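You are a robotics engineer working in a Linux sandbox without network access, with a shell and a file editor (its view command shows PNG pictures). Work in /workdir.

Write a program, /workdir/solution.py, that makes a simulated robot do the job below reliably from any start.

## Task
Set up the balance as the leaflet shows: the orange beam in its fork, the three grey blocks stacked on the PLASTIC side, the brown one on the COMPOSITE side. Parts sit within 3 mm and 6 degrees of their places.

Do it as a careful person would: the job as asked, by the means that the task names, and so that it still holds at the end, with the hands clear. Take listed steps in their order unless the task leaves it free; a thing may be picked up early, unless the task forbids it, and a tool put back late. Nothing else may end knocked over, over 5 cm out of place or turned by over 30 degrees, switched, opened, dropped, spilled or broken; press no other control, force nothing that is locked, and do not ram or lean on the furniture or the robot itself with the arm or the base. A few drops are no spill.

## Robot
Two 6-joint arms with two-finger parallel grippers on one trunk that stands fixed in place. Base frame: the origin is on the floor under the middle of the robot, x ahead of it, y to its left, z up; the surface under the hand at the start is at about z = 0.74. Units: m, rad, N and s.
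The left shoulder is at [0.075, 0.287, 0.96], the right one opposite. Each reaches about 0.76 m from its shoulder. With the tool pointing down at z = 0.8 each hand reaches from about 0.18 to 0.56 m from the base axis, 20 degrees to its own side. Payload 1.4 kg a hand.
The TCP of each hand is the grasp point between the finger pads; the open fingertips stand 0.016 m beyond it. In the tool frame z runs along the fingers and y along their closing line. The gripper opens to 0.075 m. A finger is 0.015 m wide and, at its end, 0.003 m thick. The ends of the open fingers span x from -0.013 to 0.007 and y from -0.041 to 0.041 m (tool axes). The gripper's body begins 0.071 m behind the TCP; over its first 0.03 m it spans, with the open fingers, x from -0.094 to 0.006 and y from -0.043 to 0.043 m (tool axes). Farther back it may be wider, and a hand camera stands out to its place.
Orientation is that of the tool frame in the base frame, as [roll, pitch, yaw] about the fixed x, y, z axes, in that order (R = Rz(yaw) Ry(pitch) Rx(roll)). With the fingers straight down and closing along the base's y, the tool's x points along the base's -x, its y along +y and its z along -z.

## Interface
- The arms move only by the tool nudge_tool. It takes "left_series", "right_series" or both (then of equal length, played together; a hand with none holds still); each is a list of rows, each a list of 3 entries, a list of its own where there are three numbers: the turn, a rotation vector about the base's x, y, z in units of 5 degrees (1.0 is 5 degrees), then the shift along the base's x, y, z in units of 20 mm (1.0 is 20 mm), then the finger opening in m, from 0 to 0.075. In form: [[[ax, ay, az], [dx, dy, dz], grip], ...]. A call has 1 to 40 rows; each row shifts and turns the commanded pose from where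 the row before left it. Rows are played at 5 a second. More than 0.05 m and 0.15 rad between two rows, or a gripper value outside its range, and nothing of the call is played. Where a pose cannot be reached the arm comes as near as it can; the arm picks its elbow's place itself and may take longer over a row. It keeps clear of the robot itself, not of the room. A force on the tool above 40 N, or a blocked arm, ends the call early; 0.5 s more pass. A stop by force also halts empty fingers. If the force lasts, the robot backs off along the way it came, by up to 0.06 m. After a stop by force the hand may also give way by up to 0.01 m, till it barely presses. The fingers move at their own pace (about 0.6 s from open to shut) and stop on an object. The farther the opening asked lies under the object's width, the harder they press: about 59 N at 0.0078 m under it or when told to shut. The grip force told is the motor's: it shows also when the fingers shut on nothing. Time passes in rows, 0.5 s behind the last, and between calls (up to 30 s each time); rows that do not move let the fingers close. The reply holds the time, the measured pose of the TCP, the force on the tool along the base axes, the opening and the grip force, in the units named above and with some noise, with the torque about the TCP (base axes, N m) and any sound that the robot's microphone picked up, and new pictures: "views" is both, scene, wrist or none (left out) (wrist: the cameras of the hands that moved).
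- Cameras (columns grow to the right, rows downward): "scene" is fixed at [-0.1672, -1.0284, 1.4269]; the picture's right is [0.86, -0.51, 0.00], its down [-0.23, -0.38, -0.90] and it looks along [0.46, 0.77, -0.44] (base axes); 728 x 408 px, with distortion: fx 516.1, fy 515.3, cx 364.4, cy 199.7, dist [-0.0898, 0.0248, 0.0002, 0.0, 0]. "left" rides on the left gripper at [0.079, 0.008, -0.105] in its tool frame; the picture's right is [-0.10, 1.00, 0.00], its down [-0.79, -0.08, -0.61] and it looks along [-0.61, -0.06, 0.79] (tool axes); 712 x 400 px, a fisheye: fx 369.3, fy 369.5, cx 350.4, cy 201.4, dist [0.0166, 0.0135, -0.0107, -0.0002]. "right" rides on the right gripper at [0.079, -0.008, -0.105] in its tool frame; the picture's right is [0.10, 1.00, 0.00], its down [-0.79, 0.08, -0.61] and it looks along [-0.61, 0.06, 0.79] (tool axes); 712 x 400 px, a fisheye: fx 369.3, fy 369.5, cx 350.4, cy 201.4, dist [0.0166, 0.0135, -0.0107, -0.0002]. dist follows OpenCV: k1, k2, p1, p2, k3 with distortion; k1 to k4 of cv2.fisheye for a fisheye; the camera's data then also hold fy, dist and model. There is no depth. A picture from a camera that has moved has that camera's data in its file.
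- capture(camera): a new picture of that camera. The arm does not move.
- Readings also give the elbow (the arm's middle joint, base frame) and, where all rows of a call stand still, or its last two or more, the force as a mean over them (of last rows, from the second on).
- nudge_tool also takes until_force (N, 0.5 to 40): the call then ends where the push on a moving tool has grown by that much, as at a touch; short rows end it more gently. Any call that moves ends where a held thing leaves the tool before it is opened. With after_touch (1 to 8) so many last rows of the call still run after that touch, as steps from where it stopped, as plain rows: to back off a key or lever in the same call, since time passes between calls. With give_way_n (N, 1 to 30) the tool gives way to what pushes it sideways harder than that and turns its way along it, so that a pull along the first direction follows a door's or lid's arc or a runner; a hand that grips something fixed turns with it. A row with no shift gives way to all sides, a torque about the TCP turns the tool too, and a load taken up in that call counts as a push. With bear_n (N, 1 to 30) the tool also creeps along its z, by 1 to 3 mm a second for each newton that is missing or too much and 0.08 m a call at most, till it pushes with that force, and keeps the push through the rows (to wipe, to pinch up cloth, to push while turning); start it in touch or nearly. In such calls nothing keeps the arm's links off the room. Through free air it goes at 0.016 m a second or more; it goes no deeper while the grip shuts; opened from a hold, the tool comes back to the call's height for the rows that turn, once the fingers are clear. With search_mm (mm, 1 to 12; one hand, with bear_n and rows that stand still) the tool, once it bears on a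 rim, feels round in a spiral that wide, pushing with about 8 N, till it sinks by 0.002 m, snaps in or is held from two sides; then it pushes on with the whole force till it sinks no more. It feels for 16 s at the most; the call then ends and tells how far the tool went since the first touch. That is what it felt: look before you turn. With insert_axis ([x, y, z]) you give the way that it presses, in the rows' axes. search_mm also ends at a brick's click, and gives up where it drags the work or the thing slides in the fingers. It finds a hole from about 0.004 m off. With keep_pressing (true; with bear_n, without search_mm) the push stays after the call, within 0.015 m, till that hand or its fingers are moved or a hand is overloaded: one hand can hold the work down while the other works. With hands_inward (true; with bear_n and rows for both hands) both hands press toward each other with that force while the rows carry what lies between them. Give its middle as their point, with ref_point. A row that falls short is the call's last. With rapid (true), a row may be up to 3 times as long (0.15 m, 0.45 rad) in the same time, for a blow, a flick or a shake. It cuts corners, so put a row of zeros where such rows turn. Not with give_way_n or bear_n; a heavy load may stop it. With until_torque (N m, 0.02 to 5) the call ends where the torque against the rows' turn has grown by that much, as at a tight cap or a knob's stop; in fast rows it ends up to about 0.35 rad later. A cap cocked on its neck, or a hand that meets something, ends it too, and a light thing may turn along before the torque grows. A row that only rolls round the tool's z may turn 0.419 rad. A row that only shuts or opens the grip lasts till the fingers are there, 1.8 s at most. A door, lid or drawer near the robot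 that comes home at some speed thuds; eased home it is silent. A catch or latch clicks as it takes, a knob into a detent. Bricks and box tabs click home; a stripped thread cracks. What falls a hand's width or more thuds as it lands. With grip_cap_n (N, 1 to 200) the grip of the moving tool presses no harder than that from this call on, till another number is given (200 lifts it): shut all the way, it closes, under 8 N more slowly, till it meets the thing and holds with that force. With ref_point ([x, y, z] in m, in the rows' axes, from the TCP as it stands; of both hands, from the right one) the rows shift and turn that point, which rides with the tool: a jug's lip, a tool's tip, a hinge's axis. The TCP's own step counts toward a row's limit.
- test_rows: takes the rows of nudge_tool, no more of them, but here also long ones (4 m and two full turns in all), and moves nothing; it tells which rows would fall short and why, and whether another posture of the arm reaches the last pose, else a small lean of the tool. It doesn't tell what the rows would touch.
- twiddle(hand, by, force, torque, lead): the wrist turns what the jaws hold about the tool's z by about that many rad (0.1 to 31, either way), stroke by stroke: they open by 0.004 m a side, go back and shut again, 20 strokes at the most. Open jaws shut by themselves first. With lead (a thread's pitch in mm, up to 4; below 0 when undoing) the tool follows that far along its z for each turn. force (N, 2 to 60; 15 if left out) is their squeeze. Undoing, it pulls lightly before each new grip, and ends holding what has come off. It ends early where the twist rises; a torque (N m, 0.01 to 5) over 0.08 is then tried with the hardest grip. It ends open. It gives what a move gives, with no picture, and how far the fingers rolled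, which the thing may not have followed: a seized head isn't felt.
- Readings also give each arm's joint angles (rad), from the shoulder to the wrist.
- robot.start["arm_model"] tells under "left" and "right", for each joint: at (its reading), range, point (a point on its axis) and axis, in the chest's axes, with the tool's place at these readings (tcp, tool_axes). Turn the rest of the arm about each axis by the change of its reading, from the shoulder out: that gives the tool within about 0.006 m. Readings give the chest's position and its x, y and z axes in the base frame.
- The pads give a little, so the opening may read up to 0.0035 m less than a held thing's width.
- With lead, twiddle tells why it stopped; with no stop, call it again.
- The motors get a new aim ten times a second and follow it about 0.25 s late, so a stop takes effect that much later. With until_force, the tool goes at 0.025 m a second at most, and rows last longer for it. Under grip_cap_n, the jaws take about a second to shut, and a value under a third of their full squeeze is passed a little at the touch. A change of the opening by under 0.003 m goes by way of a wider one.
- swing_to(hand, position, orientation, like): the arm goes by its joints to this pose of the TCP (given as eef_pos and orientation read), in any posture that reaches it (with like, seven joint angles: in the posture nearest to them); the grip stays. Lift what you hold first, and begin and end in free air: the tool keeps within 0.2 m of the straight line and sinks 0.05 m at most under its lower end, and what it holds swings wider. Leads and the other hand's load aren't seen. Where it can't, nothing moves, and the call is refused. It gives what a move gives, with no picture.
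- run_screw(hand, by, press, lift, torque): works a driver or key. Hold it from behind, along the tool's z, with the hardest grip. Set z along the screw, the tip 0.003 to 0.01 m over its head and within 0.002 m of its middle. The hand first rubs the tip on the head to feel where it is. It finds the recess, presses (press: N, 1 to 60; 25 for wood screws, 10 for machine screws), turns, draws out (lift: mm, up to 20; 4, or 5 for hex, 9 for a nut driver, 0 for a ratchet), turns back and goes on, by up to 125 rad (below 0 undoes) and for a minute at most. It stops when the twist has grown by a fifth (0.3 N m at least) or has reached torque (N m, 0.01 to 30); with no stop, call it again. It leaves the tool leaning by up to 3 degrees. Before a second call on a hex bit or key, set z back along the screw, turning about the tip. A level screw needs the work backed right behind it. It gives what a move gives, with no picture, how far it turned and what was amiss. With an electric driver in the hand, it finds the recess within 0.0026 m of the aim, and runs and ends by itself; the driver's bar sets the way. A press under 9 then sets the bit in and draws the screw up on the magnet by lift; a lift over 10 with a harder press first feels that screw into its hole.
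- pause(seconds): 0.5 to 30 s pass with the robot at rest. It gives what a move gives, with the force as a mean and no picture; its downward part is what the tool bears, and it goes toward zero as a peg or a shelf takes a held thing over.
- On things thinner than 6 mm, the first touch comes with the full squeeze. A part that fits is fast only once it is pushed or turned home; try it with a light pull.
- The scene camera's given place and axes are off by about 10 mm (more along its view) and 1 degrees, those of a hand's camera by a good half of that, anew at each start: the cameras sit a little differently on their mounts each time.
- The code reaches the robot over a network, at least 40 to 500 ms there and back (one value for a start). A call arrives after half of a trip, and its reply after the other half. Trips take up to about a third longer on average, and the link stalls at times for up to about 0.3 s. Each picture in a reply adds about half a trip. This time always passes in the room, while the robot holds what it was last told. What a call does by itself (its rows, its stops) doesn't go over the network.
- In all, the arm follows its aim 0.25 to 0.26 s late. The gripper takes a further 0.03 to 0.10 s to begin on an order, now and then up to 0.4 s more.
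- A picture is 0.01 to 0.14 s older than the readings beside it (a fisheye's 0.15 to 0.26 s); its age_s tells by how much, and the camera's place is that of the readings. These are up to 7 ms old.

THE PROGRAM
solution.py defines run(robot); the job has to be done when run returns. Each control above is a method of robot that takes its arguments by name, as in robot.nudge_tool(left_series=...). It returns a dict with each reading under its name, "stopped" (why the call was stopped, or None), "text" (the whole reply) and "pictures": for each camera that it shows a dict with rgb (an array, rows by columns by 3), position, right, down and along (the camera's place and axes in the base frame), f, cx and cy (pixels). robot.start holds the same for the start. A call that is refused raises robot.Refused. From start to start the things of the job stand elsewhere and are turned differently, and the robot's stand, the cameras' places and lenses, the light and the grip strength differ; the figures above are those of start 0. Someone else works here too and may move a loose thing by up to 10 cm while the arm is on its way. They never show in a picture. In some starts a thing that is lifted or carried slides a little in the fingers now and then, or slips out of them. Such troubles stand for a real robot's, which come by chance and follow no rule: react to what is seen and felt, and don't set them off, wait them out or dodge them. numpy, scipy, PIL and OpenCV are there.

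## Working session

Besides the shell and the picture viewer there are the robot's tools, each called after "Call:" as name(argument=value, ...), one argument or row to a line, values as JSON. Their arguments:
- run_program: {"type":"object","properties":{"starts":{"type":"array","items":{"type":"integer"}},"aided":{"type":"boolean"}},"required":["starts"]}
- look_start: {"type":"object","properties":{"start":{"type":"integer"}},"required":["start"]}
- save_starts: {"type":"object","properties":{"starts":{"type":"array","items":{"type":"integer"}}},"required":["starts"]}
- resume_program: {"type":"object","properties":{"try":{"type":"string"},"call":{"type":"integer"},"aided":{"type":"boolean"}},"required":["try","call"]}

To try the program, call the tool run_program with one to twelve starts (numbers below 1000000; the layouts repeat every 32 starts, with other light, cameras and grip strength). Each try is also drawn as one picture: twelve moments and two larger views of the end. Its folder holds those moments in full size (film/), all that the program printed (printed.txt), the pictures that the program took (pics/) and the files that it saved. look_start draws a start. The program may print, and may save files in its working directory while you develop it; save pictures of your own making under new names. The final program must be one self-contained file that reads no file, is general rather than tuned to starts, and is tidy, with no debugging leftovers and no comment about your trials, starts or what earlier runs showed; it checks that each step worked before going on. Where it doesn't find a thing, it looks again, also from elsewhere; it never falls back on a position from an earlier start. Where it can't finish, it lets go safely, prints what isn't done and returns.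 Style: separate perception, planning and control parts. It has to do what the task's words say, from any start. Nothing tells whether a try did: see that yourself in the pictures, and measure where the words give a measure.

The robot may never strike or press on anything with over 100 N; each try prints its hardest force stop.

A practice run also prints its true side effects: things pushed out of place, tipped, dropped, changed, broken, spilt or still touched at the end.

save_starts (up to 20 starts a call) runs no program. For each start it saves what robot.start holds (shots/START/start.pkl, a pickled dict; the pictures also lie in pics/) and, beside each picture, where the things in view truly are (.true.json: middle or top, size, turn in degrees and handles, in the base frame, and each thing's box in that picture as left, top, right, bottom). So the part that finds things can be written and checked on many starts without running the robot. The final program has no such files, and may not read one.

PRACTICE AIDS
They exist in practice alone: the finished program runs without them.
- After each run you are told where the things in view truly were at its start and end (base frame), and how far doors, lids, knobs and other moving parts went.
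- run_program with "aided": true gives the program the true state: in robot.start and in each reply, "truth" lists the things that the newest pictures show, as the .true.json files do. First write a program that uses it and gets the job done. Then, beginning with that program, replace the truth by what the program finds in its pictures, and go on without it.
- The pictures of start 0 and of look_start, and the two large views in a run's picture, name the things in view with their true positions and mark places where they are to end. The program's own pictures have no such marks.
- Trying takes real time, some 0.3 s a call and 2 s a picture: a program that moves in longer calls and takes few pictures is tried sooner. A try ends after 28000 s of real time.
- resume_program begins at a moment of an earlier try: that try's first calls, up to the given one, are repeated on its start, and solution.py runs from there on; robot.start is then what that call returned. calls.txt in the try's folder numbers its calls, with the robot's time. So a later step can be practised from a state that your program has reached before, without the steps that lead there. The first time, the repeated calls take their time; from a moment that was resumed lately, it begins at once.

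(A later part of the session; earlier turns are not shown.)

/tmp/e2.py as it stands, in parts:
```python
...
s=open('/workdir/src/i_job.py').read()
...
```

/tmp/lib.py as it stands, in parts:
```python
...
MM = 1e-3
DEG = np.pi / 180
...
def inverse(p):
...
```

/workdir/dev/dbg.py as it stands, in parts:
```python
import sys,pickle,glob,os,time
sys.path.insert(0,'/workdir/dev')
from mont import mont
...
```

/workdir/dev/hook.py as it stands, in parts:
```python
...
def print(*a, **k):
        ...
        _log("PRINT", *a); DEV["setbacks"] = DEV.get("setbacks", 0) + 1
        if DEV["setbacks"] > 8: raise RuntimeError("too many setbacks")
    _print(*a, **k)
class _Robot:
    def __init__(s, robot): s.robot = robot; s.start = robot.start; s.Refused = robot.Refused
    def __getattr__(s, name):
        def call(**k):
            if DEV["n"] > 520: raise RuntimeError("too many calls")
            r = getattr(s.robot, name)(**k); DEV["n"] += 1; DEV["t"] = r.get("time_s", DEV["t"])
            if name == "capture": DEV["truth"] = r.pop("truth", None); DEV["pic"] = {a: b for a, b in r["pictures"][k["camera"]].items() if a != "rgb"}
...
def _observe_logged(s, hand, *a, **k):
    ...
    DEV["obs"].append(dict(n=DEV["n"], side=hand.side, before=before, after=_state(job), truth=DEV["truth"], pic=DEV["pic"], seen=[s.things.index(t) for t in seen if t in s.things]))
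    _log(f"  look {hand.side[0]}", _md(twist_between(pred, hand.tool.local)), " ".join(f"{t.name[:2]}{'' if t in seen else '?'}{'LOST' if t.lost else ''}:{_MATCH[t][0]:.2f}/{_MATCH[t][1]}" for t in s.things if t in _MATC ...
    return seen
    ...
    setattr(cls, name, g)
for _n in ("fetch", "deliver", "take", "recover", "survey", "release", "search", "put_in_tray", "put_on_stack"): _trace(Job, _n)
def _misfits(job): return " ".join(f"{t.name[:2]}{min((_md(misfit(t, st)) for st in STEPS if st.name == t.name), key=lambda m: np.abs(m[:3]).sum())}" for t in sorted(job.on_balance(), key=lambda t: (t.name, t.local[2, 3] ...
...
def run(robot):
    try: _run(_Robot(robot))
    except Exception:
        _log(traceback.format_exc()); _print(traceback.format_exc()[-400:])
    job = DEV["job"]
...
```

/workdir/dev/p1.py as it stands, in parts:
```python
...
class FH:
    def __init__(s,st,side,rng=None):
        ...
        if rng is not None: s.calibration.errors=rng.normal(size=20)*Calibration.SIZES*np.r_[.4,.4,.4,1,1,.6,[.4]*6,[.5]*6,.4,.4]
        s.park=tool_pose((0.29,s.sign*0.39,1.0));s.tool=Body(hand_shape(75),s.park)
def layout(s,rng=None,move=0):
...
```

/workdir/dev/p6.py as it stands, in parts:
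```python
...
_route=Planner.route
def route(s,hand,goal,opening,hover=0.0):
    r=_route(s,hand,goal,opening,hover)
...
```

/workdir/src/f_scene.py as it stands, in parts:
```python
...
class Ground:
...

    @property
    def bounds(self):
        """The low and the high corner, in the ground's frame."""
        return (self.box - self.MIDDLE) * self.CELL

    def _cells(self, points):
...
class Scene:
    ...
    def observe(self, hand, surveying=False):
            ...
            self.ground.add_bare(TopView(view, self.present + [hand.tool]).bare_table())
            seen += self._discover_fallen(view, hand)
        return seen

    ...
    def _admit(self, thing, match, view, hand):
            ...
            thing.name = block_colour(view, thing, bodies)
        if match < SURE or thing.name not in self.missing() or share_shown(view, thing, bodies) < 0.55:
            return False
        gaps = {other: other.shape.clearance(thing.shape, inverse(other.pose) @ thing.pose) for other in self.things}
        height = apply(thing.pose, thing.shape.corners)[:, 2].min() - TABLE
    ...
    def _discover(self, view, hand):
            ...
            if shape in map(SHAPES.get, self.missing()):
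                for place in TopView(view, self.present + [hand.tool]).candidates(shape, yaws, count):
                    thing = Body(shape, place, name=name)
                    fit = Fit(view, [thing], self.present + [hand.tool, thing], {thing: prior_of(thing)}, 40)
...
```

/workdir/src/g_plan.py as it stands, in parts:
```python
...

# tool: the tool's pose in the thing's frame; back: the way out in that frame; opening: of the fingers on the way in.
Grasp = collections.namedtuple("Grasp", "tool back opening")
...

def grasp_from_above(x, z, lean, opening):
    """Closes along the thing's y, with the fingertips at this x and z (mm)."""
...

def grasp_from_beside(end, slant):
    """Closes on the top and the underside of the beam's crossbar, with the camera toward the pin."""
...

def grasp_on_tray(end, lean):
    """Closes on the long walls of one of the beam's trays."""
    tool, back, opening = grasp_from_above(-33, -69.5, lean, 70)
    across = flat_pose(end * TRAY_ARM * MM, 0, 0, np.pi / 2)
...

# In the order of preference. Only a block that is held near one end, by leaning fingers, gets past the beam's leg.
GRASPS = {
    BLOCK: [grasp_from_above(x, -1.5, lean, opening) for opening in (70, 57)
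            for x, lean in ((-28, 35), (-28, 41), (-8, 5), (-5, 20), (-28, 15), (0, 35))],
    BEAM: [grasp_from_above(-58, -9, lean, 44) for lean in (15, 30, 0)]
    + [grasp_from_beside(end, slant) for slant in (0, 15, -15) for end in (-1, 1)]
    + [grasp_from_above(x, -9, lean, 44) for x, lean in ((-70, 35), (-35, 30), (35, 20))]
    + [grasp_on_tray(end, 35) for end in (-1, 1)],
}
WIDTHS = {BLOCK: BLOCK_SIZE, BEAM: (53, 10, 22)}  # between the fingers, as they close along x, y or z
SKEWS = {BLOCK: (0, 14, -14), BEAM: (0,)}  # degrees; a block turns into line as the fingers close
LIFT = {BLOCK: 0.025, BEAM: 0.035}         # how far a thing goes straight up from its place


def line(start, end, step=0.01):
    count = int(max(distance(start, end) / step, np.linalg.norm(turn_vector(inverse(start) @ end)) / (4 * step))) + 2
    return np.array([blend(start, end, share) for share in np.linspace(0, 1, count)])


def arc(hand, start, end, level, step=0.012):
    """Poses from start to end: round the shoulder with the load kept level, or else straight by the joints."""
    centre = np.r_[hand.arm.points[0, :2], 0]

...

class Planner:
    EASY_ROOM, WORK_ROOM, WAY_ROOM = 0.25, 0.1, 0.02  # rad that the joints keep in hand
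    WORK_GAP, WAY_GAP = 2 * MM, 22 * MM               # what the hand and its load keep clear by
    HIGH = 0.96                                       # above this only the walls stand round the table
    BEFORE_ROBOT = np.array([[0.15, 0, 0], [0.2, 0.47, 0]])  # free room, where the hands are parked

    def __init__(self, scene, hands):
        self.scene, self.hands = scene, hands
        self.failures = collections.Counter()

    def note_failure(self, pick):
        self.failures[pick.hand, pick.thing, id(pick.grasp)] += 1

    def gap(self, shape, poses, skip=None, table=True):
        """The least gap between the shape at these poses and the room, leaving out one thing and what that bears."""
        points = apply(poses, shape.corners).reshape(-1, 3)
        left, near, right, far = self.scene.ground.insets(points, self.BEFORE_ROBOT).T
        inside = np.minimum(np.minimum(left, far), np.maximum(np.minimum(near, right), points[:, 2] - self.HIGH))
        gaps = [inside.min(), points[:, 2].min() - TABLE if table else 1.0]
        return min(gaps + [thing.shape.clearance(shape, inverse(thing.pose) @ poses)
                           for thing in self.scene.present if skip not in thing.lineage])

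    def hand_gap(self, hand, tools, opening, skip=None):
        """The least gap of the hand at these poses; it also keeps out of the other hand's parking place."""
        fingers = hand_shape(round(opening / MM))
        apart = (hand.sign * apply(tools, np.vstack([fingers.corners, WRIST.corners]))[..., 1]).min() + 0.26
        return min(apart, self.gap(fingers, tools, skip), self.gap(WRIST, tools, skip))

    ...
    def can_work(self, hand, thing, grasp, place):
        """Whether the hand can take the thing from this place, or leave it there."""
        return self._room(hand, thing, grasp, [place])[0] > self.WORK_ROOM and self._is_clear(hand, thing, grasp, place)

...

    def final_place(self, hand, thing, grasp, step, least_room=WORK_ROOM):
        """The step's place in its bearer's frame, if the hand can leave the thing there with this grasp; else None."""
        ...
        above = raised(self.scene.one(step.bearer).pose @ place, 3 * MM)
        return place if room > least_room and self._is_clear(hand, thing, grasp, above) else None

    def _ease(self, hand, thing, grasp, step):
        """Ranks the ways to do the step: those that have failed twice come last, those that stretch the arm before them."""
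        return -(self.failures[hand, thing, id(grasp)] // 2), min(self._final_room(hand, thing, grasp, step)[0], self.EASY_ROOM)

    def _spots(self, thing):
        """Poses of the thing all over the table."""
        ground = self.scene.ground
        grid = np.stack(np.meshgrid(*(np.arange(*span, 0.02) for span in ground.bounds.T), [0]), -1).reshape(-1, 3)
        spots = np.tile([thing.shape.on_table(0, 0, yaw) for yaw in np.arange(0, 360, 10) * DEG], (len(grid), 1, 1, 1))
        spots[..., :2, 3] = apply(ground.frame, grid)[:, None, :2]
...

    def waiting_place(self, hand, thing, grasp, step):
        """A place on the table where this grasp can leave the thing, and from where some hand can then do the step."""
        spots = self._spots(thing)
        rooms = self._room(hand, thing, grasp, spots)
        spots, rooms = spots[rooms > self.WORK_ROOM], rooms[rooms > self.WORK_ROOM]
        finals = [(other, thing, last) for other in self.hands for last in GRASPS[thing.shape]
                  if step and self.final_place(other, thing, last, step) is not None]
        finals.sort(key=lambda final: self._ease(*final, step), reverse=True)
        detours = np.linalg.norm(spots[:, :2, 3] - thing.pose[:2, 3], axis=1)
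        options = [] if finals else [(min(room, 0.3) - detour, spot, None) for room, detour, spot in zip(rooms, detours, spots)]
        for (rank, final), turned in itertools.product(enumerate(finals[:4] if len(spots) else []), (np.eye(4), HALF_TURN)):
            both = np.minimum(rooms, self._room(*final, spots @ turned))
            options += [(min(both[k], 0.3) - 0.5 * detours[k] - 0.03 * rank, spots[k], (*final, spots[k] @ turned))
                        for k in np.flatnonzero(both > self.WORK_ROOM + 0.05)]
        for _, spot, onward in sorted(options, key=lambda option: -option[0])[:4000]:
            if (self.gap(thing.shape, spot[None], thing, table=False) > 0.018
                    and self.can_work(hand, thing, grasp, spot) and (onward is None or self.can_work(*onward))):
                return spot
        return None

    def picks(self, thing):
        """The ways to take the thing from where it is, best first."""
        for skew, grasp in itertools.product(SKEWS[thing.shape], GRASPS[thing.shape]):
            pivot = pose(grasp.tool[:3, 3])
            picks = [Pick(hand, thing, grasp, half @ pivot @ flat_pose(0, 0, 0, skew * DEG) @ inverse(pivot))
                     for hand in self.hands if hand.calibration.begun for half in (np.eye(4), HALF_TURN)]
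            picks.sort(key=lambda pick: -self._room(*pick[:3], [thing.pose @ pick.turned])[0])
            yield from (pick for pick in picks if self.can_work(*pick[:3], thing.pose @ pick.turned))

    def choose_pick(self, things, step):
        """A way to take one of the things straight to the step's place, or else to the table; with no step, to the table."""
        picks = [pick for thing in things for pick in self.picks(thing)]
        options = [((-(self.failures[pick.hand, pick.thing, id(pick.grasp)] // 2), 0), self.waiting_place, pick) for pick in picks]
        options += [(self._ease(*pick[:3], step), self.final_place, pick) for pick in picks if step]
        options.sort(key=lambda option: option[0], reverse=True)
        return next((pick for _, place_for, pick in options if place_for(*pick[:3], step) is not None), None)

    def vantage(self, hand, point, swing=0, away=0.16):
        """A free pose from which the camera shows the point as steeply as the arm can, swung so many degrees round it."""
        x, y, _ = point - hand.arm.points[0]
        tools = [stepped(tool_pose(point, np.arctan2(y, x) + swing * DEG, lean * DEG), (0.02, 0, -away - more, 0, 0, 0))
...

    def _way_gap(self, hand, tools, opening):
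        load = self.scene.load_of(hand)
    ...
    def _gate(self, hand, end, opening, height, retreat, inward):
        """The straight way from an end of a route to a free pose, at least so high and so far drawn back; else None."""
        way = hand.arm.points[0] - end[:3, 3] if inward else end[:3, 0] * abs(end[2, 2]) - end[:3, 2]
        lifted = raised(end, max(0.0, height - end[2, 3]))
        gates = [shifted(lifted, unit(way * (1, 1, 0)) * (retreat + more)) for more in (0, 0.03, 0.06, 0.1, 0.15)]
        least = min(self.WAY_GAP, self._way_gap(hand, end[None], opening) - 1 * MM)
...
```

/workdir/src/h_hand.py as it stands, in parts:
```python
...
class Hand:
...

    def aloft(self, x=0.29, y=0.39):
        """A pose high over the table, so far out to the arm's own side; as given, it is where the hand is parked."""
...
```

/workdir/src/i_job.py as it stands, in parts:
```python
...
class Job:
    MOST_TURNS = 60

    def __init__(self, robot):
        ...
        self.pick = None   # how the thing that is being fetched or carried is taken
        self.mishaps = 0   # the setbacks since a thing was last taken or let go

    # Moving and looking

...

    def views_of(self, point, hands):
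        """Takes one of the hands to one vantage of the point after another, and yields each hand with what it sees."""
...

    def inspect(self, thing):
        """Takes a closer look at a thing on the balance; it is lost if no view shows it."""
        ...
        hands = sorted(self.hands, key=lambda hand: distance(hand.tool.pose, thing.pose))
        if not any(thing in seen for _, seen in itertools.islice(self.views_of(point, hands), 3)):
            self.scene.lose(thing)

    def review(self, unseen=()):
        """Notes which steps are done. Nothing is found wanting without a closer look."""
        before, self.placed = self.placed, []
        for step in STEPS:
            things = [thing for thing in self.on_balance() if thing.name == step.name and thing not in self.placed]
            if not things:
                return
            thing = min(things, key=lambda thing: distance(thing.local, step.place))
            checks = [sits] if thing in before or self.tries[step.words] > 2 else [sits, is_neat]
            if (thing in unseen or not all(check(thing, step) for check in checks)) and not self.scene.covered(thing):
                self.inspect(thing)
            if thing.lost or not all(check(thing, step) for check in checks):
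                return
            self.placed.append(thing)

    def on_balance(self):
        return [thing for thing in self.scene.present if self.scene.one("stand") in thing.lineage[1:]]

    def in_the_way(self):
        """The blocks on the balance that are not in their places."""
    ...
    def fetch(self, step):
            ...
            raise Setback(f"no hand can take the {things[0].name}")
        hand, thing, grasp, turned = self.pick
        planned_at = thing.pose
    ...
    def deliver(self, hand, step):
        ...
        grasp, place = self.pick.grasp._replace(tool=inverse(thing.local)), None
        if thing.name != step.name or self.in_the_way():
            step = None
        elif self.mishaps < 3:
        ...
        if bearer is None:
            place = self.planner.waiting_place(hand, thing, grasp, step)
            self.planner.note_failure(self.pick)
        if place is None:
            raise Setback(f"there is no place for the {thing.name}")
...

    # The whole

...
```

```bash
cd /workdir && cat > /tmp/e.py <<'E'
import sys;sys.path.insert(0,'/workdir/dev')
from ed import *
sub('f','''            seen += self._discover_fallen(view, hand)
''','''            fallen = self._discover_fallen(view, hand)
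            seen += fallen + self._discover(view, hand) if fallen else []
''')
sub('f','''        if match < SURE or thing.name not in self.missing() or share_shown(view, thing, bodies) < 0.55:
            return False
''','''        was_here = any(other.lost and distance(other.pose, thing.pose) < 10 * MM for other in self.things)
        if match < SURE or thing.name not in self.missing() or share_shown(view, thing, bodies) < (0.3 if was_here else 0.55):
            return False
''')
sub('f','''                for place in TopView(view, self.present + [hand.tool]).candidates(shape, yaws, count):
''','''                places = [flat_on_table(thing) for thing in self.things if thing.lost and thing.shape is shape]
                for place in TopView(view, self.present + [hand.tool]).candidates(shape, yaws, count) + places:
''')
# planner
cut('g','# tool: the tool','def grasp_from_above','''# tool: the tool's pose in the thing's frame; back: the way out in that frame; opening: of the fingers on the way in;
# stance: in which the thing is let go on the table.
Grasp = collections.namedtuple("Grasp", "tool back opening stance", defaults=[UPRIGHT])
Pick = collections.namedtuple("Pick", "hand thing grasp turned")  # turned: the thing's frame for the grasp, in its own


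''')
cut('g','def grasp_from_beside','def grasp_on_tray','''def grasp_from_beside(x, y, slant, stance=UPRIGHT):
    """Closes along the thing's z, with the grasp point at this x and y (mm) and the camera toward the thing's middle."""
    level = np.array([(-np.sign(x), 0, 0), (0, 0, np.sign(x)), (0, 1, 0)], float).T
    tool = pose(np.array([x, y, 0]) * MM, turn((0, 0, slant * DEG)) @ level)
    return Grasp(tool, -55 * MM * tool[:3, 2], 50 * MM, stance)


''')
sub('g','tool, back, opening = grasp_from_above(-33','tool, back, opening, _ = grasp_from_above(-33')
cut('g','# In the order of preference','def line(','''# In the order of preference. Only a block that is held near one end, by leaning fingers, gets past the beam's leg.
# A block that stands on its narrow side is taken across its thickness and let go so tilted that it falls flat.
GRASPS = {
    BLOCK: [grasp_from_above(x, -1.5, lean, opening) for opening in (70, 57)
            for x, lean in ((-28, 35), (-28, 41), (-8, 5), (-5, 20), (-28, 15), (0, 35))]
    + [grasp_from_beside(x, -19, slant, (-45, 0, 0)) for slant in (0, 25, -25) for x in (-5, 5)],
    BEAM: [grasp_from_above(-58, -9, lean, 44) for lean in (15, 30, 0)]
    + [grasp_from_beside(x, -4, slant) for slant in (0, 15, -15) for x in (-40, 40)]
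    + [grasp_from_above(x, -9, lean, 44) for x, lean in ((-70, 35), (-35, 30), (35, 20))]
    + [grasp_on_tray(end, 35) for end in (-1, 1)] + [grasp_from_beside(x, -12, 0) for x in (-40, 40)],
}
SYMMETRIES = {BEAM: [np.eye(4), HALF_TURN], BLOCK: [np.eye(4), HALF_TURN, np.diag([1, -1, -1, 1]), np.diag([-1, 1, -1, 1])]}
WIDTHS = {BLOCK: BLOCK_SIZE, BEAM: (53, 10, 22)}    # between the fingers, as they close along x, y or z
SKEWS = {BLOCK: (0, 14, -14, 26, -26), BEAM: (0,)}  # degrees; a block turns into line as the fingers close
LIFT = {BLOCK: 0.025, BEAM: 0.035}                  # how far a thing goes straight up from its place


''')
cut('g','class Planner:','    def hand_gap','''class Planner:
    EASY_ROOM, WORK_ROOMS, WAY_ROOM = 0.25, (0.1, 0.03), 0.02  # rad that the joints keep in hand
    WORK_GAP, WAY_GAP = 2 * MM, 20 * MM                        # what the hand and its load keep clear by
    HIGH = 0.96                                                # above this only the walls stand round the table
    PARKING = np.array([[0.2, 0.47, 0]])                       # the room is free so far to the left
    TRUNK_TOP, TRUNK_FRONT, ARM_FRONT = 0.85, 0.085, 0.05      # the robot's own bulk, ahead of its shoulders

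    def __init__(self, scene, hands):
        self.scene, self.hands = scene, hands
        self.failures = collections.Counter()
        self.work_room = self.WORK_ROOMS[0]

    def note_failure(self, pick):
        self.failures[pick.hand, pick.thing, id(pick.grasp)] += 1

    def gap(self, shape, poses, skip=None, table=True):
        """The least gap between the shape at these poses and the room, leaving out one thing and what that bears."""
        points = apply(poses, shape.corners).reshape(-1, 3)
        left, _, right, far = self.scene.ground.insets(points, self.PARKING).T
        shoulders, heights = [hand.shoulder for hand in self.hands], points[:, 2]
        ahead = (points - shoulders[0]) @ unit(np.cross(shoulders[0] - shoulders[1], (0, 0, 1)))
        gaps = [left, far, np.maximum(right, heights - self.HIGH), heights - TABLE if table else left,
                np.maximum(ahead - self.TRUNK_FRONT, heights - self.TRUNK_TOP), ahead - self.ARM_FRONT]
        return min(np.min(gaps), *(thing.shape.clearance(shape, inverse(thing.pose) @ poses)
                                   for thing in self.scene.present if skip not in thing.lineage))

''')
sub('g','return self._room(hand, thing, grasp, [place])[0] > self.WORK_ROOM and','return self._room(hand, thing, grasp, [place])[0] > self.work_room and')
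sub('g','def final_place(self, hand, thing, grasp, step, least_room=WORK_ROOM):','def final_place(self, hand, thing, grasp, step, least_room=None):')
sub('g','room > least_room and self._is_clear','room > (least_room or self.work_room) and self._is_clear')
sub('g','''    def _spots(self, thing):
        """Poses of the thing all over the table."""''','''    def _spots(self, thing, stance):
        """Poses of the thing all over the table."""''')
sub('g','thing.shape.on_table(0, 0, yaw) for yaw','thing.shape.on_table(0, 0, yaw, stance) for yaw')
cut('g','    def waiting_place','    def _way_gap','''    def waiting_place(self, hand, thing, grasp, step):
        """A place on the table where this grasp can leave the thing, and from where some hand can then do the step."""
        spots = self._spots(thing, grasp.stance)
        rooms = self._room(hand, thing, grasp, spots)
        spots, rooms = spots[rooms > self.work_room], rooms[rooms > self.work_room]
        detours = np.linalg.norm(spots[:, :2, 3] - thing.pose[:2, 3], axis=1)
        if step is None or grasp.stance != UPRIGHT or not len(spots):
            options = [(min(room, 0.3) - detour, spot, None) for room, detour, spot in zip(rooms, detours, spots)]
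        else:
            options, finals = [], [(other, thing, last) for other in self.hands for last in GRASPS[thing.shape]
                                   if self.final_place(other, thing, last, step) is not None]
            finals.sort(key=lambda final: self._ease(*final, step), reverse=True)
            for (rank, final), turned in itertools.product(enumerate(finals[:4]), (np.eye(4), HALF_TURN)):
                both = np.minimum(rooms, self._room(*final, spots @ turned))
                options += [(min(both[k], 0.3) - 0.5 * detours[k] - 0.03 * rank, spots[k], (*final, spots[k] @ turned))
                            for k in np.flatnonzero(both > self.work_room + 0.05)]
        for _, spot, onward in sorted(options, key=lambda option: -option[0])[:4000]:
            if (self.gap(thing.shape, spot[None], thing, table=False) > 0.018
                    and self.can_work(hand, thing, grasp, spot) and (onward is None or self.can_work(*onward))):
                return spot
        return None

    def picks(self, thing):
        """The ways to take the thing from where it is, best first."""
        for skew, grasp in itertools.product(SKEWS[thing.shape] if thing.parent is None else [0], GRASPS[thing.shape]):
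            pivot = pose(grasp.tool[:3, 3])
            picks = [Pick(hand, thing, grasp, symmetry @ pivot @ flat_pose(0, 0, 0, skew * DEG) @ inverse(pivot))
                     for hand in self.hands if hand.calibration.begun for symmetry in SYMMETRIES[thing.shape]]
            picks.sort(key=lambda pick: -self._room(*pick[:3], [thing.pose @ pick.turned])[0])
            yield from (pick for pick in picks if self.can_work(*pick[:3], thing.pose @ pick.turned))

    def choose_pick(self, things, step):
        """A way to take one of the things straight to the step's place, or else to the table; with no step, to the table."""
        for self.work_room in self.WORK_ROOMS:
            picks = [pick for thing in things for pick in self.picks(thing)]
            options = [(self._ease(*pick[:3], None), self.waiting_place, pick) for pick in picks]
            options += [(self._ease(*pick[:3], step), self.final_place, pick) for pick in picks if step]
            for _, place_for, pick in sorted(options, key=lambda option: option[0], reverse=True):
                if place_for(*pick[:3], step) is not None:
                    return pick
        return None

    def vantage(self, hand, point, swing, away):
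        """A free pose from which the camera shows the point as steeply as the arm can, swung so many degrees round it."""
        x, y, _ = point - hand.shoulder
        tools = [stepped(tool_pose(point, np.arctan2(y, x) + swing * DEG, lean * DEG), (0.03, 0, -away - more, 0, 0, 0))
                 for more in (0, 0.05, -0.04) for lean in (0, 8, 16, 24, 32, 40)]
        return next((tool for tool, room in zip(tools, hand.calibration.room(tools))
                     if room > self.WORK_ROOMS[0] and self.hand_gap(hand, tool[None], FULL_OPENING) > self.WAY_GAP), None)

    def search_points(self):
        """Where to look for what is missing: where things were lost, then all over the table from there outward."""
        (left, near), (right, far) = self.scene.ground.bounds
        grid = itertools.product(np.linspace(left + 0.1, right - 0.1, 6), np.linspace(near, far, 5)[[1, 3]], [0])
        lost = [np.r_[thing.pose[:2, 3], TABLE] for thing in self.scene.things if thing.lost]
        points = apply(self.scene.ground.frame, np.array(list(grid)))
        return lost + sorted(points, key=lambda point: min((np.linalg.norm(point - other) for other in lost), default=0))

    def lowest(self, hand):
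        """The tool's pose straight below where it is, at which its load is about to touch."""
        load = self.scene.load_of(hand)
        for drop in np.arange(0, 0.4, 2 * MM):
            tool = raised(hand.tool.pose, -drop)
            if min(self.hand_gap(hand, tool[None], hand.width, load), self.gap(load.shape, (tool @ load.local)[None], load)) < 3 * MM:
                break
        return tool

''')
sub('g','''        return -(self.failures[hand, thing, id(grasp)] // 2), min(self._final_room(hand, thing, grasp, step)[0], self.EASY_ROOM)
''','''        room = self._final_room(hand, thing, grasp, step)[0] if step else 0
        return -(self.failures[hand, thing, id(grasp)] // 2), min(room, self.EASY_ROOM)
''')
cut('g','        gates = [shifted(lifted','    def route','''        gates = [shifted(lifted, unit(way * (1, 1, 0)) * (retreat + more)) for more in (0, 0.02, 0.04, 0.06, 0.08, 0.11, 0.15)]
        least_gap = min(self.WAY_GAP, self._way_gap(hand, end[None], opening) - 1 * MM)
        least_room = min(0.06, hand.calibration.room([end])[0] - 0.01)
        return next((line(end, gate) for gate, room in zip(gates, hand.calibration.room(gates))
                     if room > least_room and self._way_gap(hand, gate[None], opening) > self.WAY_GAP
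                     and self._way_gap(hand, line(end, gate), opening) > least_gap), None)

''')
sub('g','way = hand.arm.points[0] - end[:3, 3] if inward','way = hand.shoulder - end[:3, 3] if inward')
sub('g','centre = np.r_[hand.arm.points[0, :2], 0]','centre = hand.shoulder * (1, 1, 0)')
sub('h','''    def aloft(self''','''    @property
    def shoulder(self):
        return self.arm.points[0] + (*self.calibration.errors[18:], 0)

    def aloft(self''')
sub('/workdir/dev/p1.py',"        s.park=tool_pose((0.29,s.sign*0.39,1.0));","        s.shoulder=s.arm.points[0]+(*s.calibration.errors[18:],0);s.park=s.calibration.tool(tool_pose((0.29,s.sign*0.39,1.0)));")
E
python /tmp/e.py; cd dev; export OMP_NUM_THREADS=1;  (python p1.py "range(0,8)" 100 & python p1.py "range(8,16)" 100; wait)
```

```text
8 l0 r0 l0s l0 r2>l0 [155, 55, 145, 77, 32, 145] 38
0 l0 r2s>l0 l0 l1 l0 [155, 55, 55, 59, 145, 97] 40
9 l10 r0 l0 l0 r0>l0 [155, 55, 105, 69, 33, 145] 37
1 l4 r0 l0 r0>l0 r0>l0 [155, 55, 59, 33, 62, 32, 72] 39
2 l4 r0 l0 l0 r0>l0 [155, 62, 52, 77, 32, 72] 38
10 l12 r0 l0 r0>l0 r0>l0 [155, 62, 59, 32, 145, 32, 145] 49
3 l1 r0s r0 r0s l9s [155, 55, 145, 145, 97] 32
11 l9(0.17) r0 l0 l0 r2>l0 [205, 55, 145, 87, 33, 145] 37
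4 l9 r0 r1 r0 l0 [155, 55, 145, 145, 97] 36
12 l13 r0 l0 l0 r0>l0 [155, 62, 145, 87, 32, 145] 37
5 l9 r0 l0 r0 l0 [155, 62, 56, 195, 87] 31
13 l0 r0s l0 l0 r2>l0 [155, 75, 145, 77, 33, 145] 33
6 l4 r0 l0 l0 r0>l0 [155, 62, 52, 87, 33, 72] 26
14 l1 r0 l0 r1 r1s [155, 55, 59, 145, 195] 26
15 l1 r0s l0 l0 r0>l0 [155, 75, 67, 87, 33, 145] 36
7 l0 r2>l0 r0>l0 r0>l0 l9 [155, 32, 62, 55, 145, 32, 145, 97] 62
```

```bash
cd /workdir && cat > /tmp/e.py <<'E'
import sys;sys.path.insert(0,'/workdir/dev')
from ed import *
sub('i','''    MOST_TURNS = 60
''','''    MOST_TURNS, MOST_MISHAPS, MOST_SWEEPS = 70, 10, 3
''')
sub('i','''        self.mishaps = 0   # the setbacks since a thing was last taken or let go
''','''        self.mishaps = 0   # the setbacks since a thing was last taken or let go
        self.sweeps = 0    # the searches in vain since then
''')
cut('i','    def views_of','    def inspect','''    def view(self, hand, point, swing, away=0.16):
        """Looks at the point from a vantage; returns what is seen, or None if the hand cannot get to one."""
        tool = self.planner.vantage(hand, point, swing, away)
        if tool is None or self.planner.route(hand, tool, hand.width) is None:
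            return None
        self.travel(hand, tool, 3 * MM)
        return self.scene.observe(hand, surveying=True)

    # Finding the things and checking the work

    def begin(self):
        """Has both hands look over the table from high up, till each has seen the stand."""
        for hand in self.hands:
            hand.follow([arc(hand, hand.tool.pose, hand.aloft(), False)], 0.022)
            hand.find_mount()
        for x in (0.31, 0.36, 0.27):
            for hand in [hand for hand in self.hands if not hand.calibration.begun]:
                hand.grip = 3 * MM
                for y in (0.39, 0.25, 0.1):
                    hand.move(hand.tool, [hand.aloft(x, y)], 0.022)
                    self.scene.observe(hand, surveying=True)
                hand.move(hand.tool, [hand.aloft()], 0.022)

    def search(self):
        """Looks for the missing things all over the table, from another side each time."""
        swing = (0, 30, -30)[self.sweeps]
        self.sweeps += 1
        for point in self.planner.search_points():
            hands = sorted(self.hands, key=lambda hand: np.linalg.norm(point - hand.shoulder))
            any(self.view(hand, point, swing, away=0.2) is not None for hand in hands)
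            if not self.scene.missing() or self.strays():
                self.sweeps = 0
                return

''')
cut('i','''        if not any(thing in seen for _, seen in itertools.islice''','    def review','''        views = (self.view(hand, point, swing) for swing in (0, 30, -30) for hand in hands)
        if not any(thing in seen for seen in itertools.islice((seen for seen in views if seen is not None), 3)):
            self.scene.lose(thing)

''')
cut('i','    def in_the_way','        hand, thing, grasp, turned = self.pick','''    def strays(self):
        """The things that lie askew, and the blocks on the balance that are not in their places; the uppermost first."""
        things = [thing for thing in self.scene.present if is_askew(thing)]
        things += [thing for thing in self.on_balance() if thing.shape is BLOCK and thing not in self.placed]
        return sorted(things, key=lambda thing: (thing.shape is BEAM, thing.name == "brown" and not is_askew(thing), -thing.pose[2, 3]))

    def spares(self, step):
        """The things that could be used for the step, the nearest first."""
        goal = self.scene.one(step.bearer).pose @ step.place
        return sorted(set(self.scene.named(step.name)) - set(self.placed), key=lambda thing: distance(thing.pose, goal))

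    # Taking

    def fetch(self, step):
        """Takes a thing for the step, or first one that has strayed."""
        strays = self.strays()
        choices = [(strays, step)] if len(strays) == 1 and strays[0].name == step.name else []
        choices += [([stray], None) for stray in strays]
        if not any(self.planner.is_in_the_way(stray, step) for stray in strays):
            choices.append((self.spares(step), step))
        self.pick = next(filter(None, (self.planner.choose_pick(*choice) for choice in choices)), None)
        if self.pick is None:
            thing = (strays or self.spares(step))[0]
            self.inspect(thing)
            raise Setback(f"no hand can take the {thing.name}")
''')
sub('i','''        self.mishaps = 0
        hand.settle(hand.tool, raised''','''        self.mishaps = self.sweeps = 0
        hand.settle(hand.tool, raised''')
sub('i','''        if thing.name != step.name or self.in_the_way():
''','''        if thing.name != step.name or any(self.planner.is_in_the_way(stray, step) for stray in self.strays()):
''')
sub('i','''            place = self.planner.waiting_place(hand, thing, grasp, step)
            self.planner.note_failure(self.pick)
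''','''            place = self.planner.waiting_place(hand, thing, grasp, step if self.mishaps < 2 or self.mishaps == 3 else None)
            self.planner.note_failure(self.pick)
''')
cut('i','    # The whole',None,'''    def put_down(self, hand):
        """Lets go of what the hand holds without the camera's help: over free table if it gets there, and as low as can be."""
        thing = self.scene.load_of(hand)
        grasp = self.pick.grasp._replace(tool=inverse(thing.local))
        with contextlib.suppress(Setback):
            place = self.planner.waiting_place(hand, thing, grasp, None)
            if place is not None:
                self.travel(hand, raised(place @ grasp.tool, LIFT[thing.shape]))
        with contextlib.suppress(Setback):
            hand.settle(hand.tool, self.planner.lowest(hand), twist(3, 3), 2)
        hand.let_go(grasp.opening)
        self.scene.lose(thing)
        self.pick = None
        hand.settle(hand.tool, self.planner.way_out(hand), twist(6, 3), 2)

    # The whole

    def advance(self):
        """Does the next thing that there is to do; says whether there was any."""
        step = STEPS[len(self.placed)]
        wanted = set(self.scene.missing()) - {"leaflet"}
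        if self.pick and self.scene.load_of(self.pick.hand):
            if self.mishaps < 6:
                self.deliver(self.pick.hand, step)
            else:
                self.put_down(self.pick.hand)
        elif self.strays() or (self.spares(step) and (self.sweeps or not wanted)):
            self.fetch(step)
        elif self.sweeps < self.MOST_SWEEPS:
            self.search()
        else:
            print(f"The {step.name} is not to be found.")
            return False
        return True

    def recover(self):
        """Finds out what the hands still hold, takes them away from the work, and looks at how things stand."""
        for hand in self.hands:
            load = self.scene.load_of(hand)
            if load:
                hand.wait()
                if hand.width < held_width(load, inverse(load.local)) - 5 * MM:
                    self.scene.lose(load)
                    hand.drive.weight = 0.0
            if hand.tool.pose[2, 3] < Planner.HIGH - 0.04:
                hand.settle(hand.tool, self.planner.way_out(hand), twist(6, 3), 2)
                seen = self.scene.observe(hand)
                if not self.scene.load_of(hand):
                    self.review(unseen=[thing for thing in self.on_balance()[-1:] if thing not in seen])

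    def work(self):
        shaken = False
        for _ in range(self.MOST_TURNS):
            try:
                if shaken:
                    shaken = False
                    self.recover()
                if len(self.placed) == len(STEPS) or self.mishaps > self.MOST_MISHAPS or not self.advance():
                    return
            except Setback as setback:
                print(f"Setback: {setback}.")
                shaken, self.mishaps = True, self.mishaps + 1
                if self.pick:
                    self.planner.note_failure(self.pick)

    def wind_up(self):
        """Puts down what is still held and takes the hands away."""
        for hand, attempt in itertools.product(self.hands, range(3)):
            with contextlib.suppress(Setback):
                if self.scene.load_of(hand):
                    self.put_down(hand)
                elif attempt and hand.tool.pose[2, 3] < Planner.HIGH:
                    hand.settle(hand.tool, self.planner.way_out(hand), twist(6, 3), 2)
                self.park(hand)


def run(robot):
    job = Job(robot)
    try:
        job.begin()
    except Setback as setback:
        print(f"Setback: {setback}.")
    if job.scene.one("stand"):
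        job.work()
        job.wind_up()
    else:
        print("The balance's stand is not to be found.")
    for step in STEPS[len(job.placed):]:
        print(f"Not done: {step.words}.")
''')
sub('g','''    def _spots(self''','''    def is_in_the_way(self, thing, step):
        """Whether the thing lies on the balance or against it, or where the step's thing is to go."""
        bearer = self.scene.one(step.bearer)
        bodies = [bearer, Body(SHAPES[step.name], step.place, bearer)] if step.bearer == "beam" else [Body(BEAM, step.place, bearer)]
        return any(body.shape.clearance(thing.shape, inverse(body.pose) @ thing.pose) < 10 * MM for body in bodies)

    def _spots(self''')
E
python /tmp/e.py
```

```text
(no output)
```

```bash
cd /workdir && cat > /tmp/e.py <<'E'
import sys;sys.path.insert(0,'/workdir/dev')
from ed import *
sub('i','''            place = self.planner.waiting_place(hand, thing, grasp, step if self.mishaps < 2 or self.mishaps == 3 else None)
''','''            places = (self.planner.waiting_place(hand, thing, grasp, onward) for onward in (step, None))
            place = next((place for place in places if place is not None), None)
''')
cut('i','    def review','    def on_balance','''    def review(self, unseen=()):
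        """Notes which steps are done. Nothing is found wanting without a closer look."""
        placed = []
        for step in STEPS:
            things = [thing for thing in self.on_balance() if thing.name == step.name and thing not in placed]
            if not things:
                break
            thing = min(things, key=lambda thing: distance(thing.local, step.place))
            checks = [sits] if thing in self.placed or self.tries[step.words] > 2 else [sits, is_neat]
            if (thing in unseen or not all(check(thing, step) for check in checks)) and not self.scene.covered(thing):
                self.inspect(thing)
            if thing.lost or not all(check(thing, step) for check in checks):
                break
            placed.append(thing)
        self.placed = placed

''')
cut('i','    def recover','    def work','''    def recover(self):
        """Finds out what the hands still hold, takes them away from the work, and looks at how things stand."""
        seen = []
        for hand in self.hands:
            load = self.scene.load_of(hand)
            if load:
                hand.wait()
                if hand.width < held_width(load, inverse(load.local)) - 5 * MM:
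                    self.scene.lose(load)
                    hand.drive.weight = 0.0
            if hand.tool.pose[2, 3] < Planner.HIGH - 0.04:
                hand.settle(hand.tool, self.planner.way_out(hand), twist(6, 3), 2)
                seen += self.scene.observe(hand)
        if not any(map(self.scene.load_of, self.hands)):
            self.review(unseen=[thing for thing in self.on_balance()[-1:] if thing not in seen])

''')
sub('i','''            except Setback as setback:
                print(f"Setback: {setback}.")
                shaken,''','''            except Exception as setback:
                print(f"Setback: {setback}.")
                shaken,''')
H='/workdir/dev/hook.py'
sub(H,'''        if DEV["setbacks"] > 8: raise RuntimeError("too many setbacks")''','''        import sys
        if sys.exc_info()[0] not in (None, Setback): _log(traceback.format_exc())
        if DEV["setbacks"] > 22: raise _Abort("too many setbacks")''')
sub(H,'if DEV["n"] > 520: raise RuntimeError("too many calls")','if DEV["n"] > 620: raise _Abort("too many calls")')
sub(H,'class _Robot:','class _Abort(BaseException): pass\nclass _Robot:')
sub(H,'    except Exception:\n','    except (Exception, _Abort):\n')
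sub(H,'"survey", "release"','"put_down", "wind_up", "release"')
sub(H,'''{'LOST' if t.lost else ''}:''','''{'LOST' if t.lost else 'ASKEW' if is_askew(t) else ''}:''')
sub(H,'''r = getattr(s.robot, name)(**k); DEV''','''r = (DEV.get(name) or (lambda robot, **k: getattr(robot, name)(**k)))(s.robot, **k); DEV''')
E
python /tmp/e.py; cat > dev/drop.py <<'E'

# fault injection: opens the fingers during a carry
_rng = None
_deliver = Job.deliver
def _deliver_dropping(s, hand, step):
    global _rng
    _rng = _rng or np.random.default_rng(int(abs(s.robot.start["left_eef_pos"][0]) * 1e6) + DROP_SEED)
    DEV["armed"] = DEV.get("drops", 0) < 4 and _rng.random() < 0.65 and s.mishaps == 0
    return _deliver(s, hand, step)
Job.deliver = _deliver_dropping
def _nudge(robot, **k):
    key = next(x for x in k if x.endswith("_series")); rows = k[key]; hand = DEV["job"].hands[key[0] == "r"]
    if not (DEV.get("armed") and DEV["job"].scene.load_of(hand) and len(rows) > 8): return robot.nudge_tool(**k)
    DEV["armed"] = False; DEV["drops"] = DEV.get("drops", 0) + 1
    n = int(_rng.integers(min(7, len(rows) - 2), len(rows) - 1)); w = hand.width + 0.0045
    rows = rows[:n] + [[r[0], r[1], w] for r in rows[n:n + 3]] + [[[0, 0, 0], [0, 0, 0], min(0.075, w + 0.012)]] * 3
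    robot.nudge_tool(**{key: rows}, views="none"); DEV["n"] += 1
    r = robot.nudge_tool(**{key: [[[0, 0, 0], [0, 0, 0], 0.0]]}, views="none")
    _log("INJECTED at row", n, "of", len(k[key]))
    DEV["resync"] = np.array([np.sum([x[1] for x in k[key][n + 3:]] or [[0, 0, 0]], 0)])
    return {**r, "stopped": "injected: the held thing left the tool"}
DEV["nudge_tool"] = _nudge
DROP_SEED = 0
E
./build.sh dev dev/drop.py
```

```text
1929 solution.py
```

```bash
cd /workdir && python - <<'E'
import sys;sys.path.insert(0,'/workdir/dev')
from ed import *
f='/workdir/dev/drop.py';s=open(f).read();i=s.index('    robot.nudge_tool(**{key: rows}');j=s.index('DEV["nudge_tool"]')
s=s[:i]+'''    r = robot.nudge_tool(**{key: rows}, views="none"); DEV["n"] += 1
    aim = hand.aim
    for row in k[key][n + 3:][::-1]: aim = pose(aim[:3, 3] - np.array(row[1]) * 0.02, turn(-np.array(row[0]) * 5 * DEG) @ aim[:3, :3])
    at = hand._pose_in(r)
    robot.nudge_tool(**{key: [[(turn_vector(at @ inverse(aim)) / (5 * DEG)).tolist(), ((at - aim)[:3, 3] / 0.02).tolist(), 0.0], [[0, 0, 0], [0, 0, 0], 0.0]]}, views="none")
    _log("INJECTED at row", n, "of", len(k[key]))
    return {**r, "stopped": "injected: the held thing left the tool"}
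'''+s[j:]
open(f,'w').write(s)
E
./build.sh dev dev/drop.py; cp -r src bak/src_7
```

```text
1931 solution.py
```

Call:
run_program(
  starts=[0,5,13,20,23,14],
  aided=true,
)

```text
start 0: the program ran to its end; ended at 1973 s after 622 calls; force stops 0; side effects: none; picture: runs/019_start0/film.png
truly, at the start (base frame, m): orange beam middle [0.529, 0.431, 0.781], turned -164.0 degrees; plastic block middle [0.392, 0.015, 0.75], turned 25.0 degrees; plastic block middle [0.405, -0.225, 0.75], turned -157.0 degrees; plastic block middle [0.386, 0.178, 0.75], turned -74.0 degrees; composite block middle [0.431, -0.35, 0.75], turned 138.0 degrees; balance leaflet middle [0.646, -0.245, 0.873], turned -90.0 degrees; balance stand middle [0.527, 0.14, 0.796], turned -90.0 degrees
truly, at the end (base frame, m): orange beam middle [0.529, 0.142, 0.808], turned 90.0 degrees; plastic block middle [0.527, 0.265, 0.808], turned -90.0 degrees; plastic block middle [0.422, 0.319, 0.75], turned 151.0 degrees; plastic block middle [0.531, 0.269, 0.789], turned -90.0 degrees; composite block middle [0.528, 0.019, 0.772], turned -90.0 degrees; balance stand middle [0.527, 0.14, 0.796], turned -90.0 degrees; vice jaw middle [0.132, -0.63, 0.95], slid to -0.0 (shut 0.0, open 0.08); vice screw bar middle [0.058, -0.63, 0.926], turned to -0.0 degrees (shut 0.0, open 200.0); balance leaflet middle [0.646, -0.245, 0.873], turned -90.0 degrees
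truly, parts that move: vice jaw slides from 0 (shut) to 80 (open) mm: -0 at the start, -0 to -0 on the way, -0 at the end; vice screw bar turns from 0 (shut) to 200 (open) degrees: -0 at the start, -0 to -0 on the way, -0 at the end
Setback: the left arm was stopped (row 1 steps farther than a row can; nothing moved).
Setback: the left arm was stopped (injected: the held thing left the tool).
Setback: the left arm was stopped (injected: the held thing left the tool).
Setback: the left arm was stopped (injected: the held thing left the tool).
Setback: no hand can take the brown.
Setback: no hand can take the brown.
Setback: no hand can take the brown.
Setback: no hand can take the brown.
Setback: no hand can take the brown.
Setback: no hand can take the brown.
Setback: no hand can take the brown.
Setback: no hand can take the brown.
Setback: no hand can take the brown.
Setback: no hand can take the brown.
Setback: the left arm was stopped (stopped in row 13 (left hand): the held thing left the tool; the commanded pose is now the measured one).
Setback: the left arm was stopped (stopped in row 13 (left hand): the held thing left the tool; the commanded pose is now the measured one).
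Setback: the left arm was stopped (stopped in row 9 (left hand): the held thing left the tool; the commanded pose is now the measured one).
rve
    view = hand.picture()
  File "solution.py", line 1422, in picture
    return View(self.robot.capture(camera=self.side)["pictures"][self.side], self.camera)
                ~~~~~~~~~~~~~~~~~~^^^^^^^^^^^^^^^^^^
  File "solution.py", line 1839, in call
    if DEV["n"] > 620: raise _Abort("too many calls")
                       ^^^^^^^^^^^^^^^^^^^^^^^^^^^^^^
<run_path>._Abort: too many calls

calls 621 time 1973.1 placed 3

start 5: the program ran to its end; ended at 1092 s after 359 calls; force stops 0; side effects: none; picture: runs/019_start5/film.png
truly, at the start (base frame, m): orange beam middle [0.543, 0.328, 0.781], turned 179.0 degrees; plastic block middle [0.33, -0.175, 0.75], turned 2.0 degrees; plastic block middle [0.386, -0.512, 0.75], turned 162.0 degrees; plastic block middle [0.32, -0.06, 0.75], turned -178.0 degrees; composite block middle [0.427, -0.301, 0.75], turned 14.0 degrees; balance stand middle [0.477, -0.06, 0.796], turned -90.0 degrees; balance leaflet middle [0.596, -0.445, 0.873], turned -90.0 degrees
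truly, at the end (base frame, m): orange beam middle [0.476, -0.06, 0.807], turned 90.0 degrees; plastic block middle [0.476, 0.063, 0.8], turned 91.0 degrees; plastic block middle [0.476, 0.065, 0.82], turned -90.0 degrees; plastic block middle [0.476, 0.065, 0.78], turned -90.0 degrees; composite block middle [0.477, -0.185, 0.78], turned 90.0 degrees; balance leaflet middle [0.596, -0.445, 0.873], turned -90.0 degrees
truly, parts that move: vice jaw slides from 0 (shut) to 80 (open) mm: -0 at the start, -0 to -0 on the way, -0 at the end
Setback: the left arm was stopped (row 1 steps farther than a row can; nothing moved).
Setback: the right arm was stopped (row 1 steps farther than a row can; nothing moved).
Setback: the right camera does not show the brown where it should be.
Setback: the right arm was stopped (injected: the held thing left the tool).
Setback: the right arm was stopped (injected: the held thing left the tool).
calls 357 time 1092.2 placed 5

start 13: the program ran to its end; ended at 828 s after 281 calls; force stops 0; side effects: balance beam was dropped, not set down; balance composite was dropped, not set down; picture: runs/019_start13/film.png
truly, at the start (base frame, m): orange beam middle [0.462, 0.349, 0.781], turned 170.0 degrees; plastic block middle [0.34, -0.147, 0.75], turned -142.0 degrees; plastic block middle [0.34, -0.409, 0.75], turned -65.0 degrees; plastic block middle [0.31, 0.151, 0.75], turned -165.0 degrees; composite block middle [0.34, -0.279, 0.75], turned 110.0 degrees; balance stand middle [0.477, 0.04, 0.796], turned -90.0 degrees; balance leaflet middle [0.571, -0.348, 0.873], turned -89.0 degrees
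truly, at the end (base frame, m): orange beam middle [0.476, 0.04, 0.807], turned 90.0 degrees; plastic block middle [0.476, 0.165, 0.8], turned -90.0 degrees; plastic block middle [0.479, 0.164, 0.82], turned 90.0 degrees; plastic block middle [0.478, 0.165, 0.78], turned -90.0 degrees; composite block middle [0.474, -0.085, 0.78], turned 89.0 degrees; balance leaflet middle [0.571, -0.348, 0.873], turned -89.0 degrees; vice jaw middle [0.082, -0.73, 0.95], slid to -0.0 (shut 0.0, open 0.08); vice screw bar middle [0.008, -0.73, 0.926], turned to -0.0 degrees (shut 0.0, open 200.0)
truly, parts that move: vice jaw slides from 0 (shut) to 80 (open) mm: -0 at the start, -0 to -0 on the way, -0 at the end; vice screw bar turns from 0 (shut) to 200 (open) degrees: -0 at the start, -0 to -0 on the way, -0 at the end
Setback: the left arm was stopped (injected: the held thing left the tool).
Setback: the left arm was stopped (injected: the held thing left the tool).
Setback: the right arm was stopped (injected: the held thing left the tool).
Setback: the left arm was stopped (row 1 steps farther than a row can; nothing moved).
calls 280 time 827.5 placed 5

start 20: the program ran to its end; ended at 960 s after 366 calls; force stops 0; side effects: none; picture: runs/019_start20/film.png
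truly, at the start (base frame, m): orange beam middle [0.723, 0.278, 0.781], turned 89.0 degrees; plastic block middle [0.499, -0.352, 0.75], turned -81.0 degrees; plastic block middle [0.51, -0.549, 0.75], turned -96.0 degrees; plastic block middle [0.482, -0.107, 0.75], turned -131.0 degrees; composite block middle [0.555, -0.438, 0.75], turned 76.0 degrees; vice jaw middle [0.232, -0.83, 0.95], slid to -0.0 (shut 0.0, open 0.08); vice screw bar middle [0.157, -0.83, 0.926], turned to -0.0 degrees (shut 0.0, open 200.0); balance stand middle [0.627, -0.06, 0.796], turned -90.0 degrees
truly, at the end (base frame, m): orange beam middle [0.628, -0.06, 0.807], turned 90.0 degrees; plastic block middle [0.628, 0.064, 0.8], turned -90.0 degrees; plastic block middle [0.628, 0.064, 0.82], turned 90.0 degrees; plastic block middle [0.628, 0.066, 0.78], turned -90.0 degrees; composite block middle [0.628, -0.185, 0.78], turned 89.0 degrees
truly, parts that move: vice jaw slides from 0 (shut) to 80 (open) mm: -0 at the start, -0 to -0 on the way, -0 at the end; vice screw bar turns from 0 (shut) to 200 (open) degrees: -0 at the start, -0 to -0 on the way, -0 at the end
Setback: the right arm was stopped (stopped in row 7 (right hand): the held thing left the tool; the commanded pose is now the measured one).
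Setback: the right arm was stopped (injected: the held thing left the tool).
Setback: the right arm was stopped (injected: the held thing left the tool).
Setback: the right arm was stopped (injected: the held thing left the tool).
Setback: the right arm was stopped (injected: the held thing left the tool).
calls 366 time 959.8 placed 5

start 23: the program ran to its end; ended at 784 s after 330 calls; force stops 0; side effects: none; picture: runs/019_start23/film.png
truly, at the start (base frame, m): orange beam middle [0.683, 0.532, 0.781], turned -68.0 degrees; plastic block middle [0.493, 0.032, 0.75], turned -119.0 degrees; plastic block middle [0.485, -0.341, 0.75], turned 29.0 degrees; plastic block middle [0.49, 0.209, 0.75], turned 144.0 degrees; composite block middle [0.554, -0.219, 0.75], turned 113.0 degrees; balance stand middle [0.627, 0.14, 0.796], turned -90.0 degrees
truly, at the end (base frame, m): orange beam middle [0.628, 0.14, 0.807], turned -90.0 degrees; plastic block middle [0.628, 0.264, 0.8], turned -90.0 degrees; plastic block middle [0.628, 0.265, 0.82], turned 90.0 degrees; plastic block middle [0.629, 0.265, 0.78], turned 90.0 degrees; composite block middle [0.627, 0.015, 0.78], turned 89.0 degrees; vice jaw middle [0.232, -0.63, 0.95], slid to -0.0 (shut 0.0, open 0.08); vice screw bar middle [0.158, -0.63, 0.926], turned to -0.0 degrees (shut 0.0, open 200.0)
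truly, parts that move: vice jaw slides from 0 (shut) to 80 (open) mm: -0 at the start, -0 to -0 on the way, -0 at the end; vice screw bar turns from 0 (shut) to 200 (open) degrees: -0 at the start, -0 to -0 on the way, -0 at the end
Setback: the right arm was stopped (injected: the held thing left the tool).
Setback: the left arm was stopped (injected: the held thing left the tool).
Setback: the left arm was stopped (injected: the held thing left the tool).
Setback: the left arm was stopped (injected: the held thing left the tool).
calls 330 time 784.3 placed 5

start 14: the program ran to its end; ended at 2574 s after 516 calls; force stops 0; side effects: none; picture: runs/019_start14/film.png
truly, at the start (base frame, m): orange beam middle [0.496, 0.259, 0.781], turned -170.0 degrees; plastic block middle [0.389, -0.257, 0.75], turned 139.0 degrees; plastic block middle [0.486, -0.358, 0.75], turned 176.0 degrees; plastic block middle [0.391, -0.078, 0.75], turned 40.0 degrees; composite block middle [0.373, -0.392, 0.75], turned 176.0 degrees; balance leaflet middle [0.646, -0.395, 0.873], turned -90.0 degrees; balance stand middle [0.527, -0.01, 0.796], turned -90.0 degrees
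truly, at the end (base frame, m): orange beam middle [0.527, -0.01, 0.807], turned -90.0 degrees; plastic block middle [0.527, 0.116, 0.8], turned 91.0 degrees; plastic block middle [0.528, 0.115, 0.82], turned 91.0 degrees; plastic block middle [0.526, 0.115, 0.78], turned 90.0 degrees; composite block middle [0.527, -0.136, 0.78], turned -90.0 degrees; balance leaflet middle [0.646, -0.395, 0.873], turned -90.0 degrees; vice jaw middle [0.132, -0.78, 0.95], slid to -0.0 (shut 0.0, open 0.08)
truly, parts that move: vice jaw slides from 0 (shut) to 80 (open) mm: -0 at the start, -0 to -0 on the way, -0 at the end; vice screw bar turns from 0 (shut) to 200 (open) degrees: -0 at the start, -0 to -0 on the way, -0 at the end
Setback: the left camera does not show the beam where it should be.
Setback: the right arm was stopped (injected: the held thing left the tool).
Setback: the right arm was stopped (injected: the held thing left the tool).
Setback: the right arm was stopped (injected: the held thing left the tool).
Setback: the right arm was stopped (injected: the held thing left the tool).
Setback: the right arm was stopped (stopped in row 9 (right hand): the held thing left the tool; the commanded pose is now the measured one).
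calls 516 time 2574.1 placed 5
```

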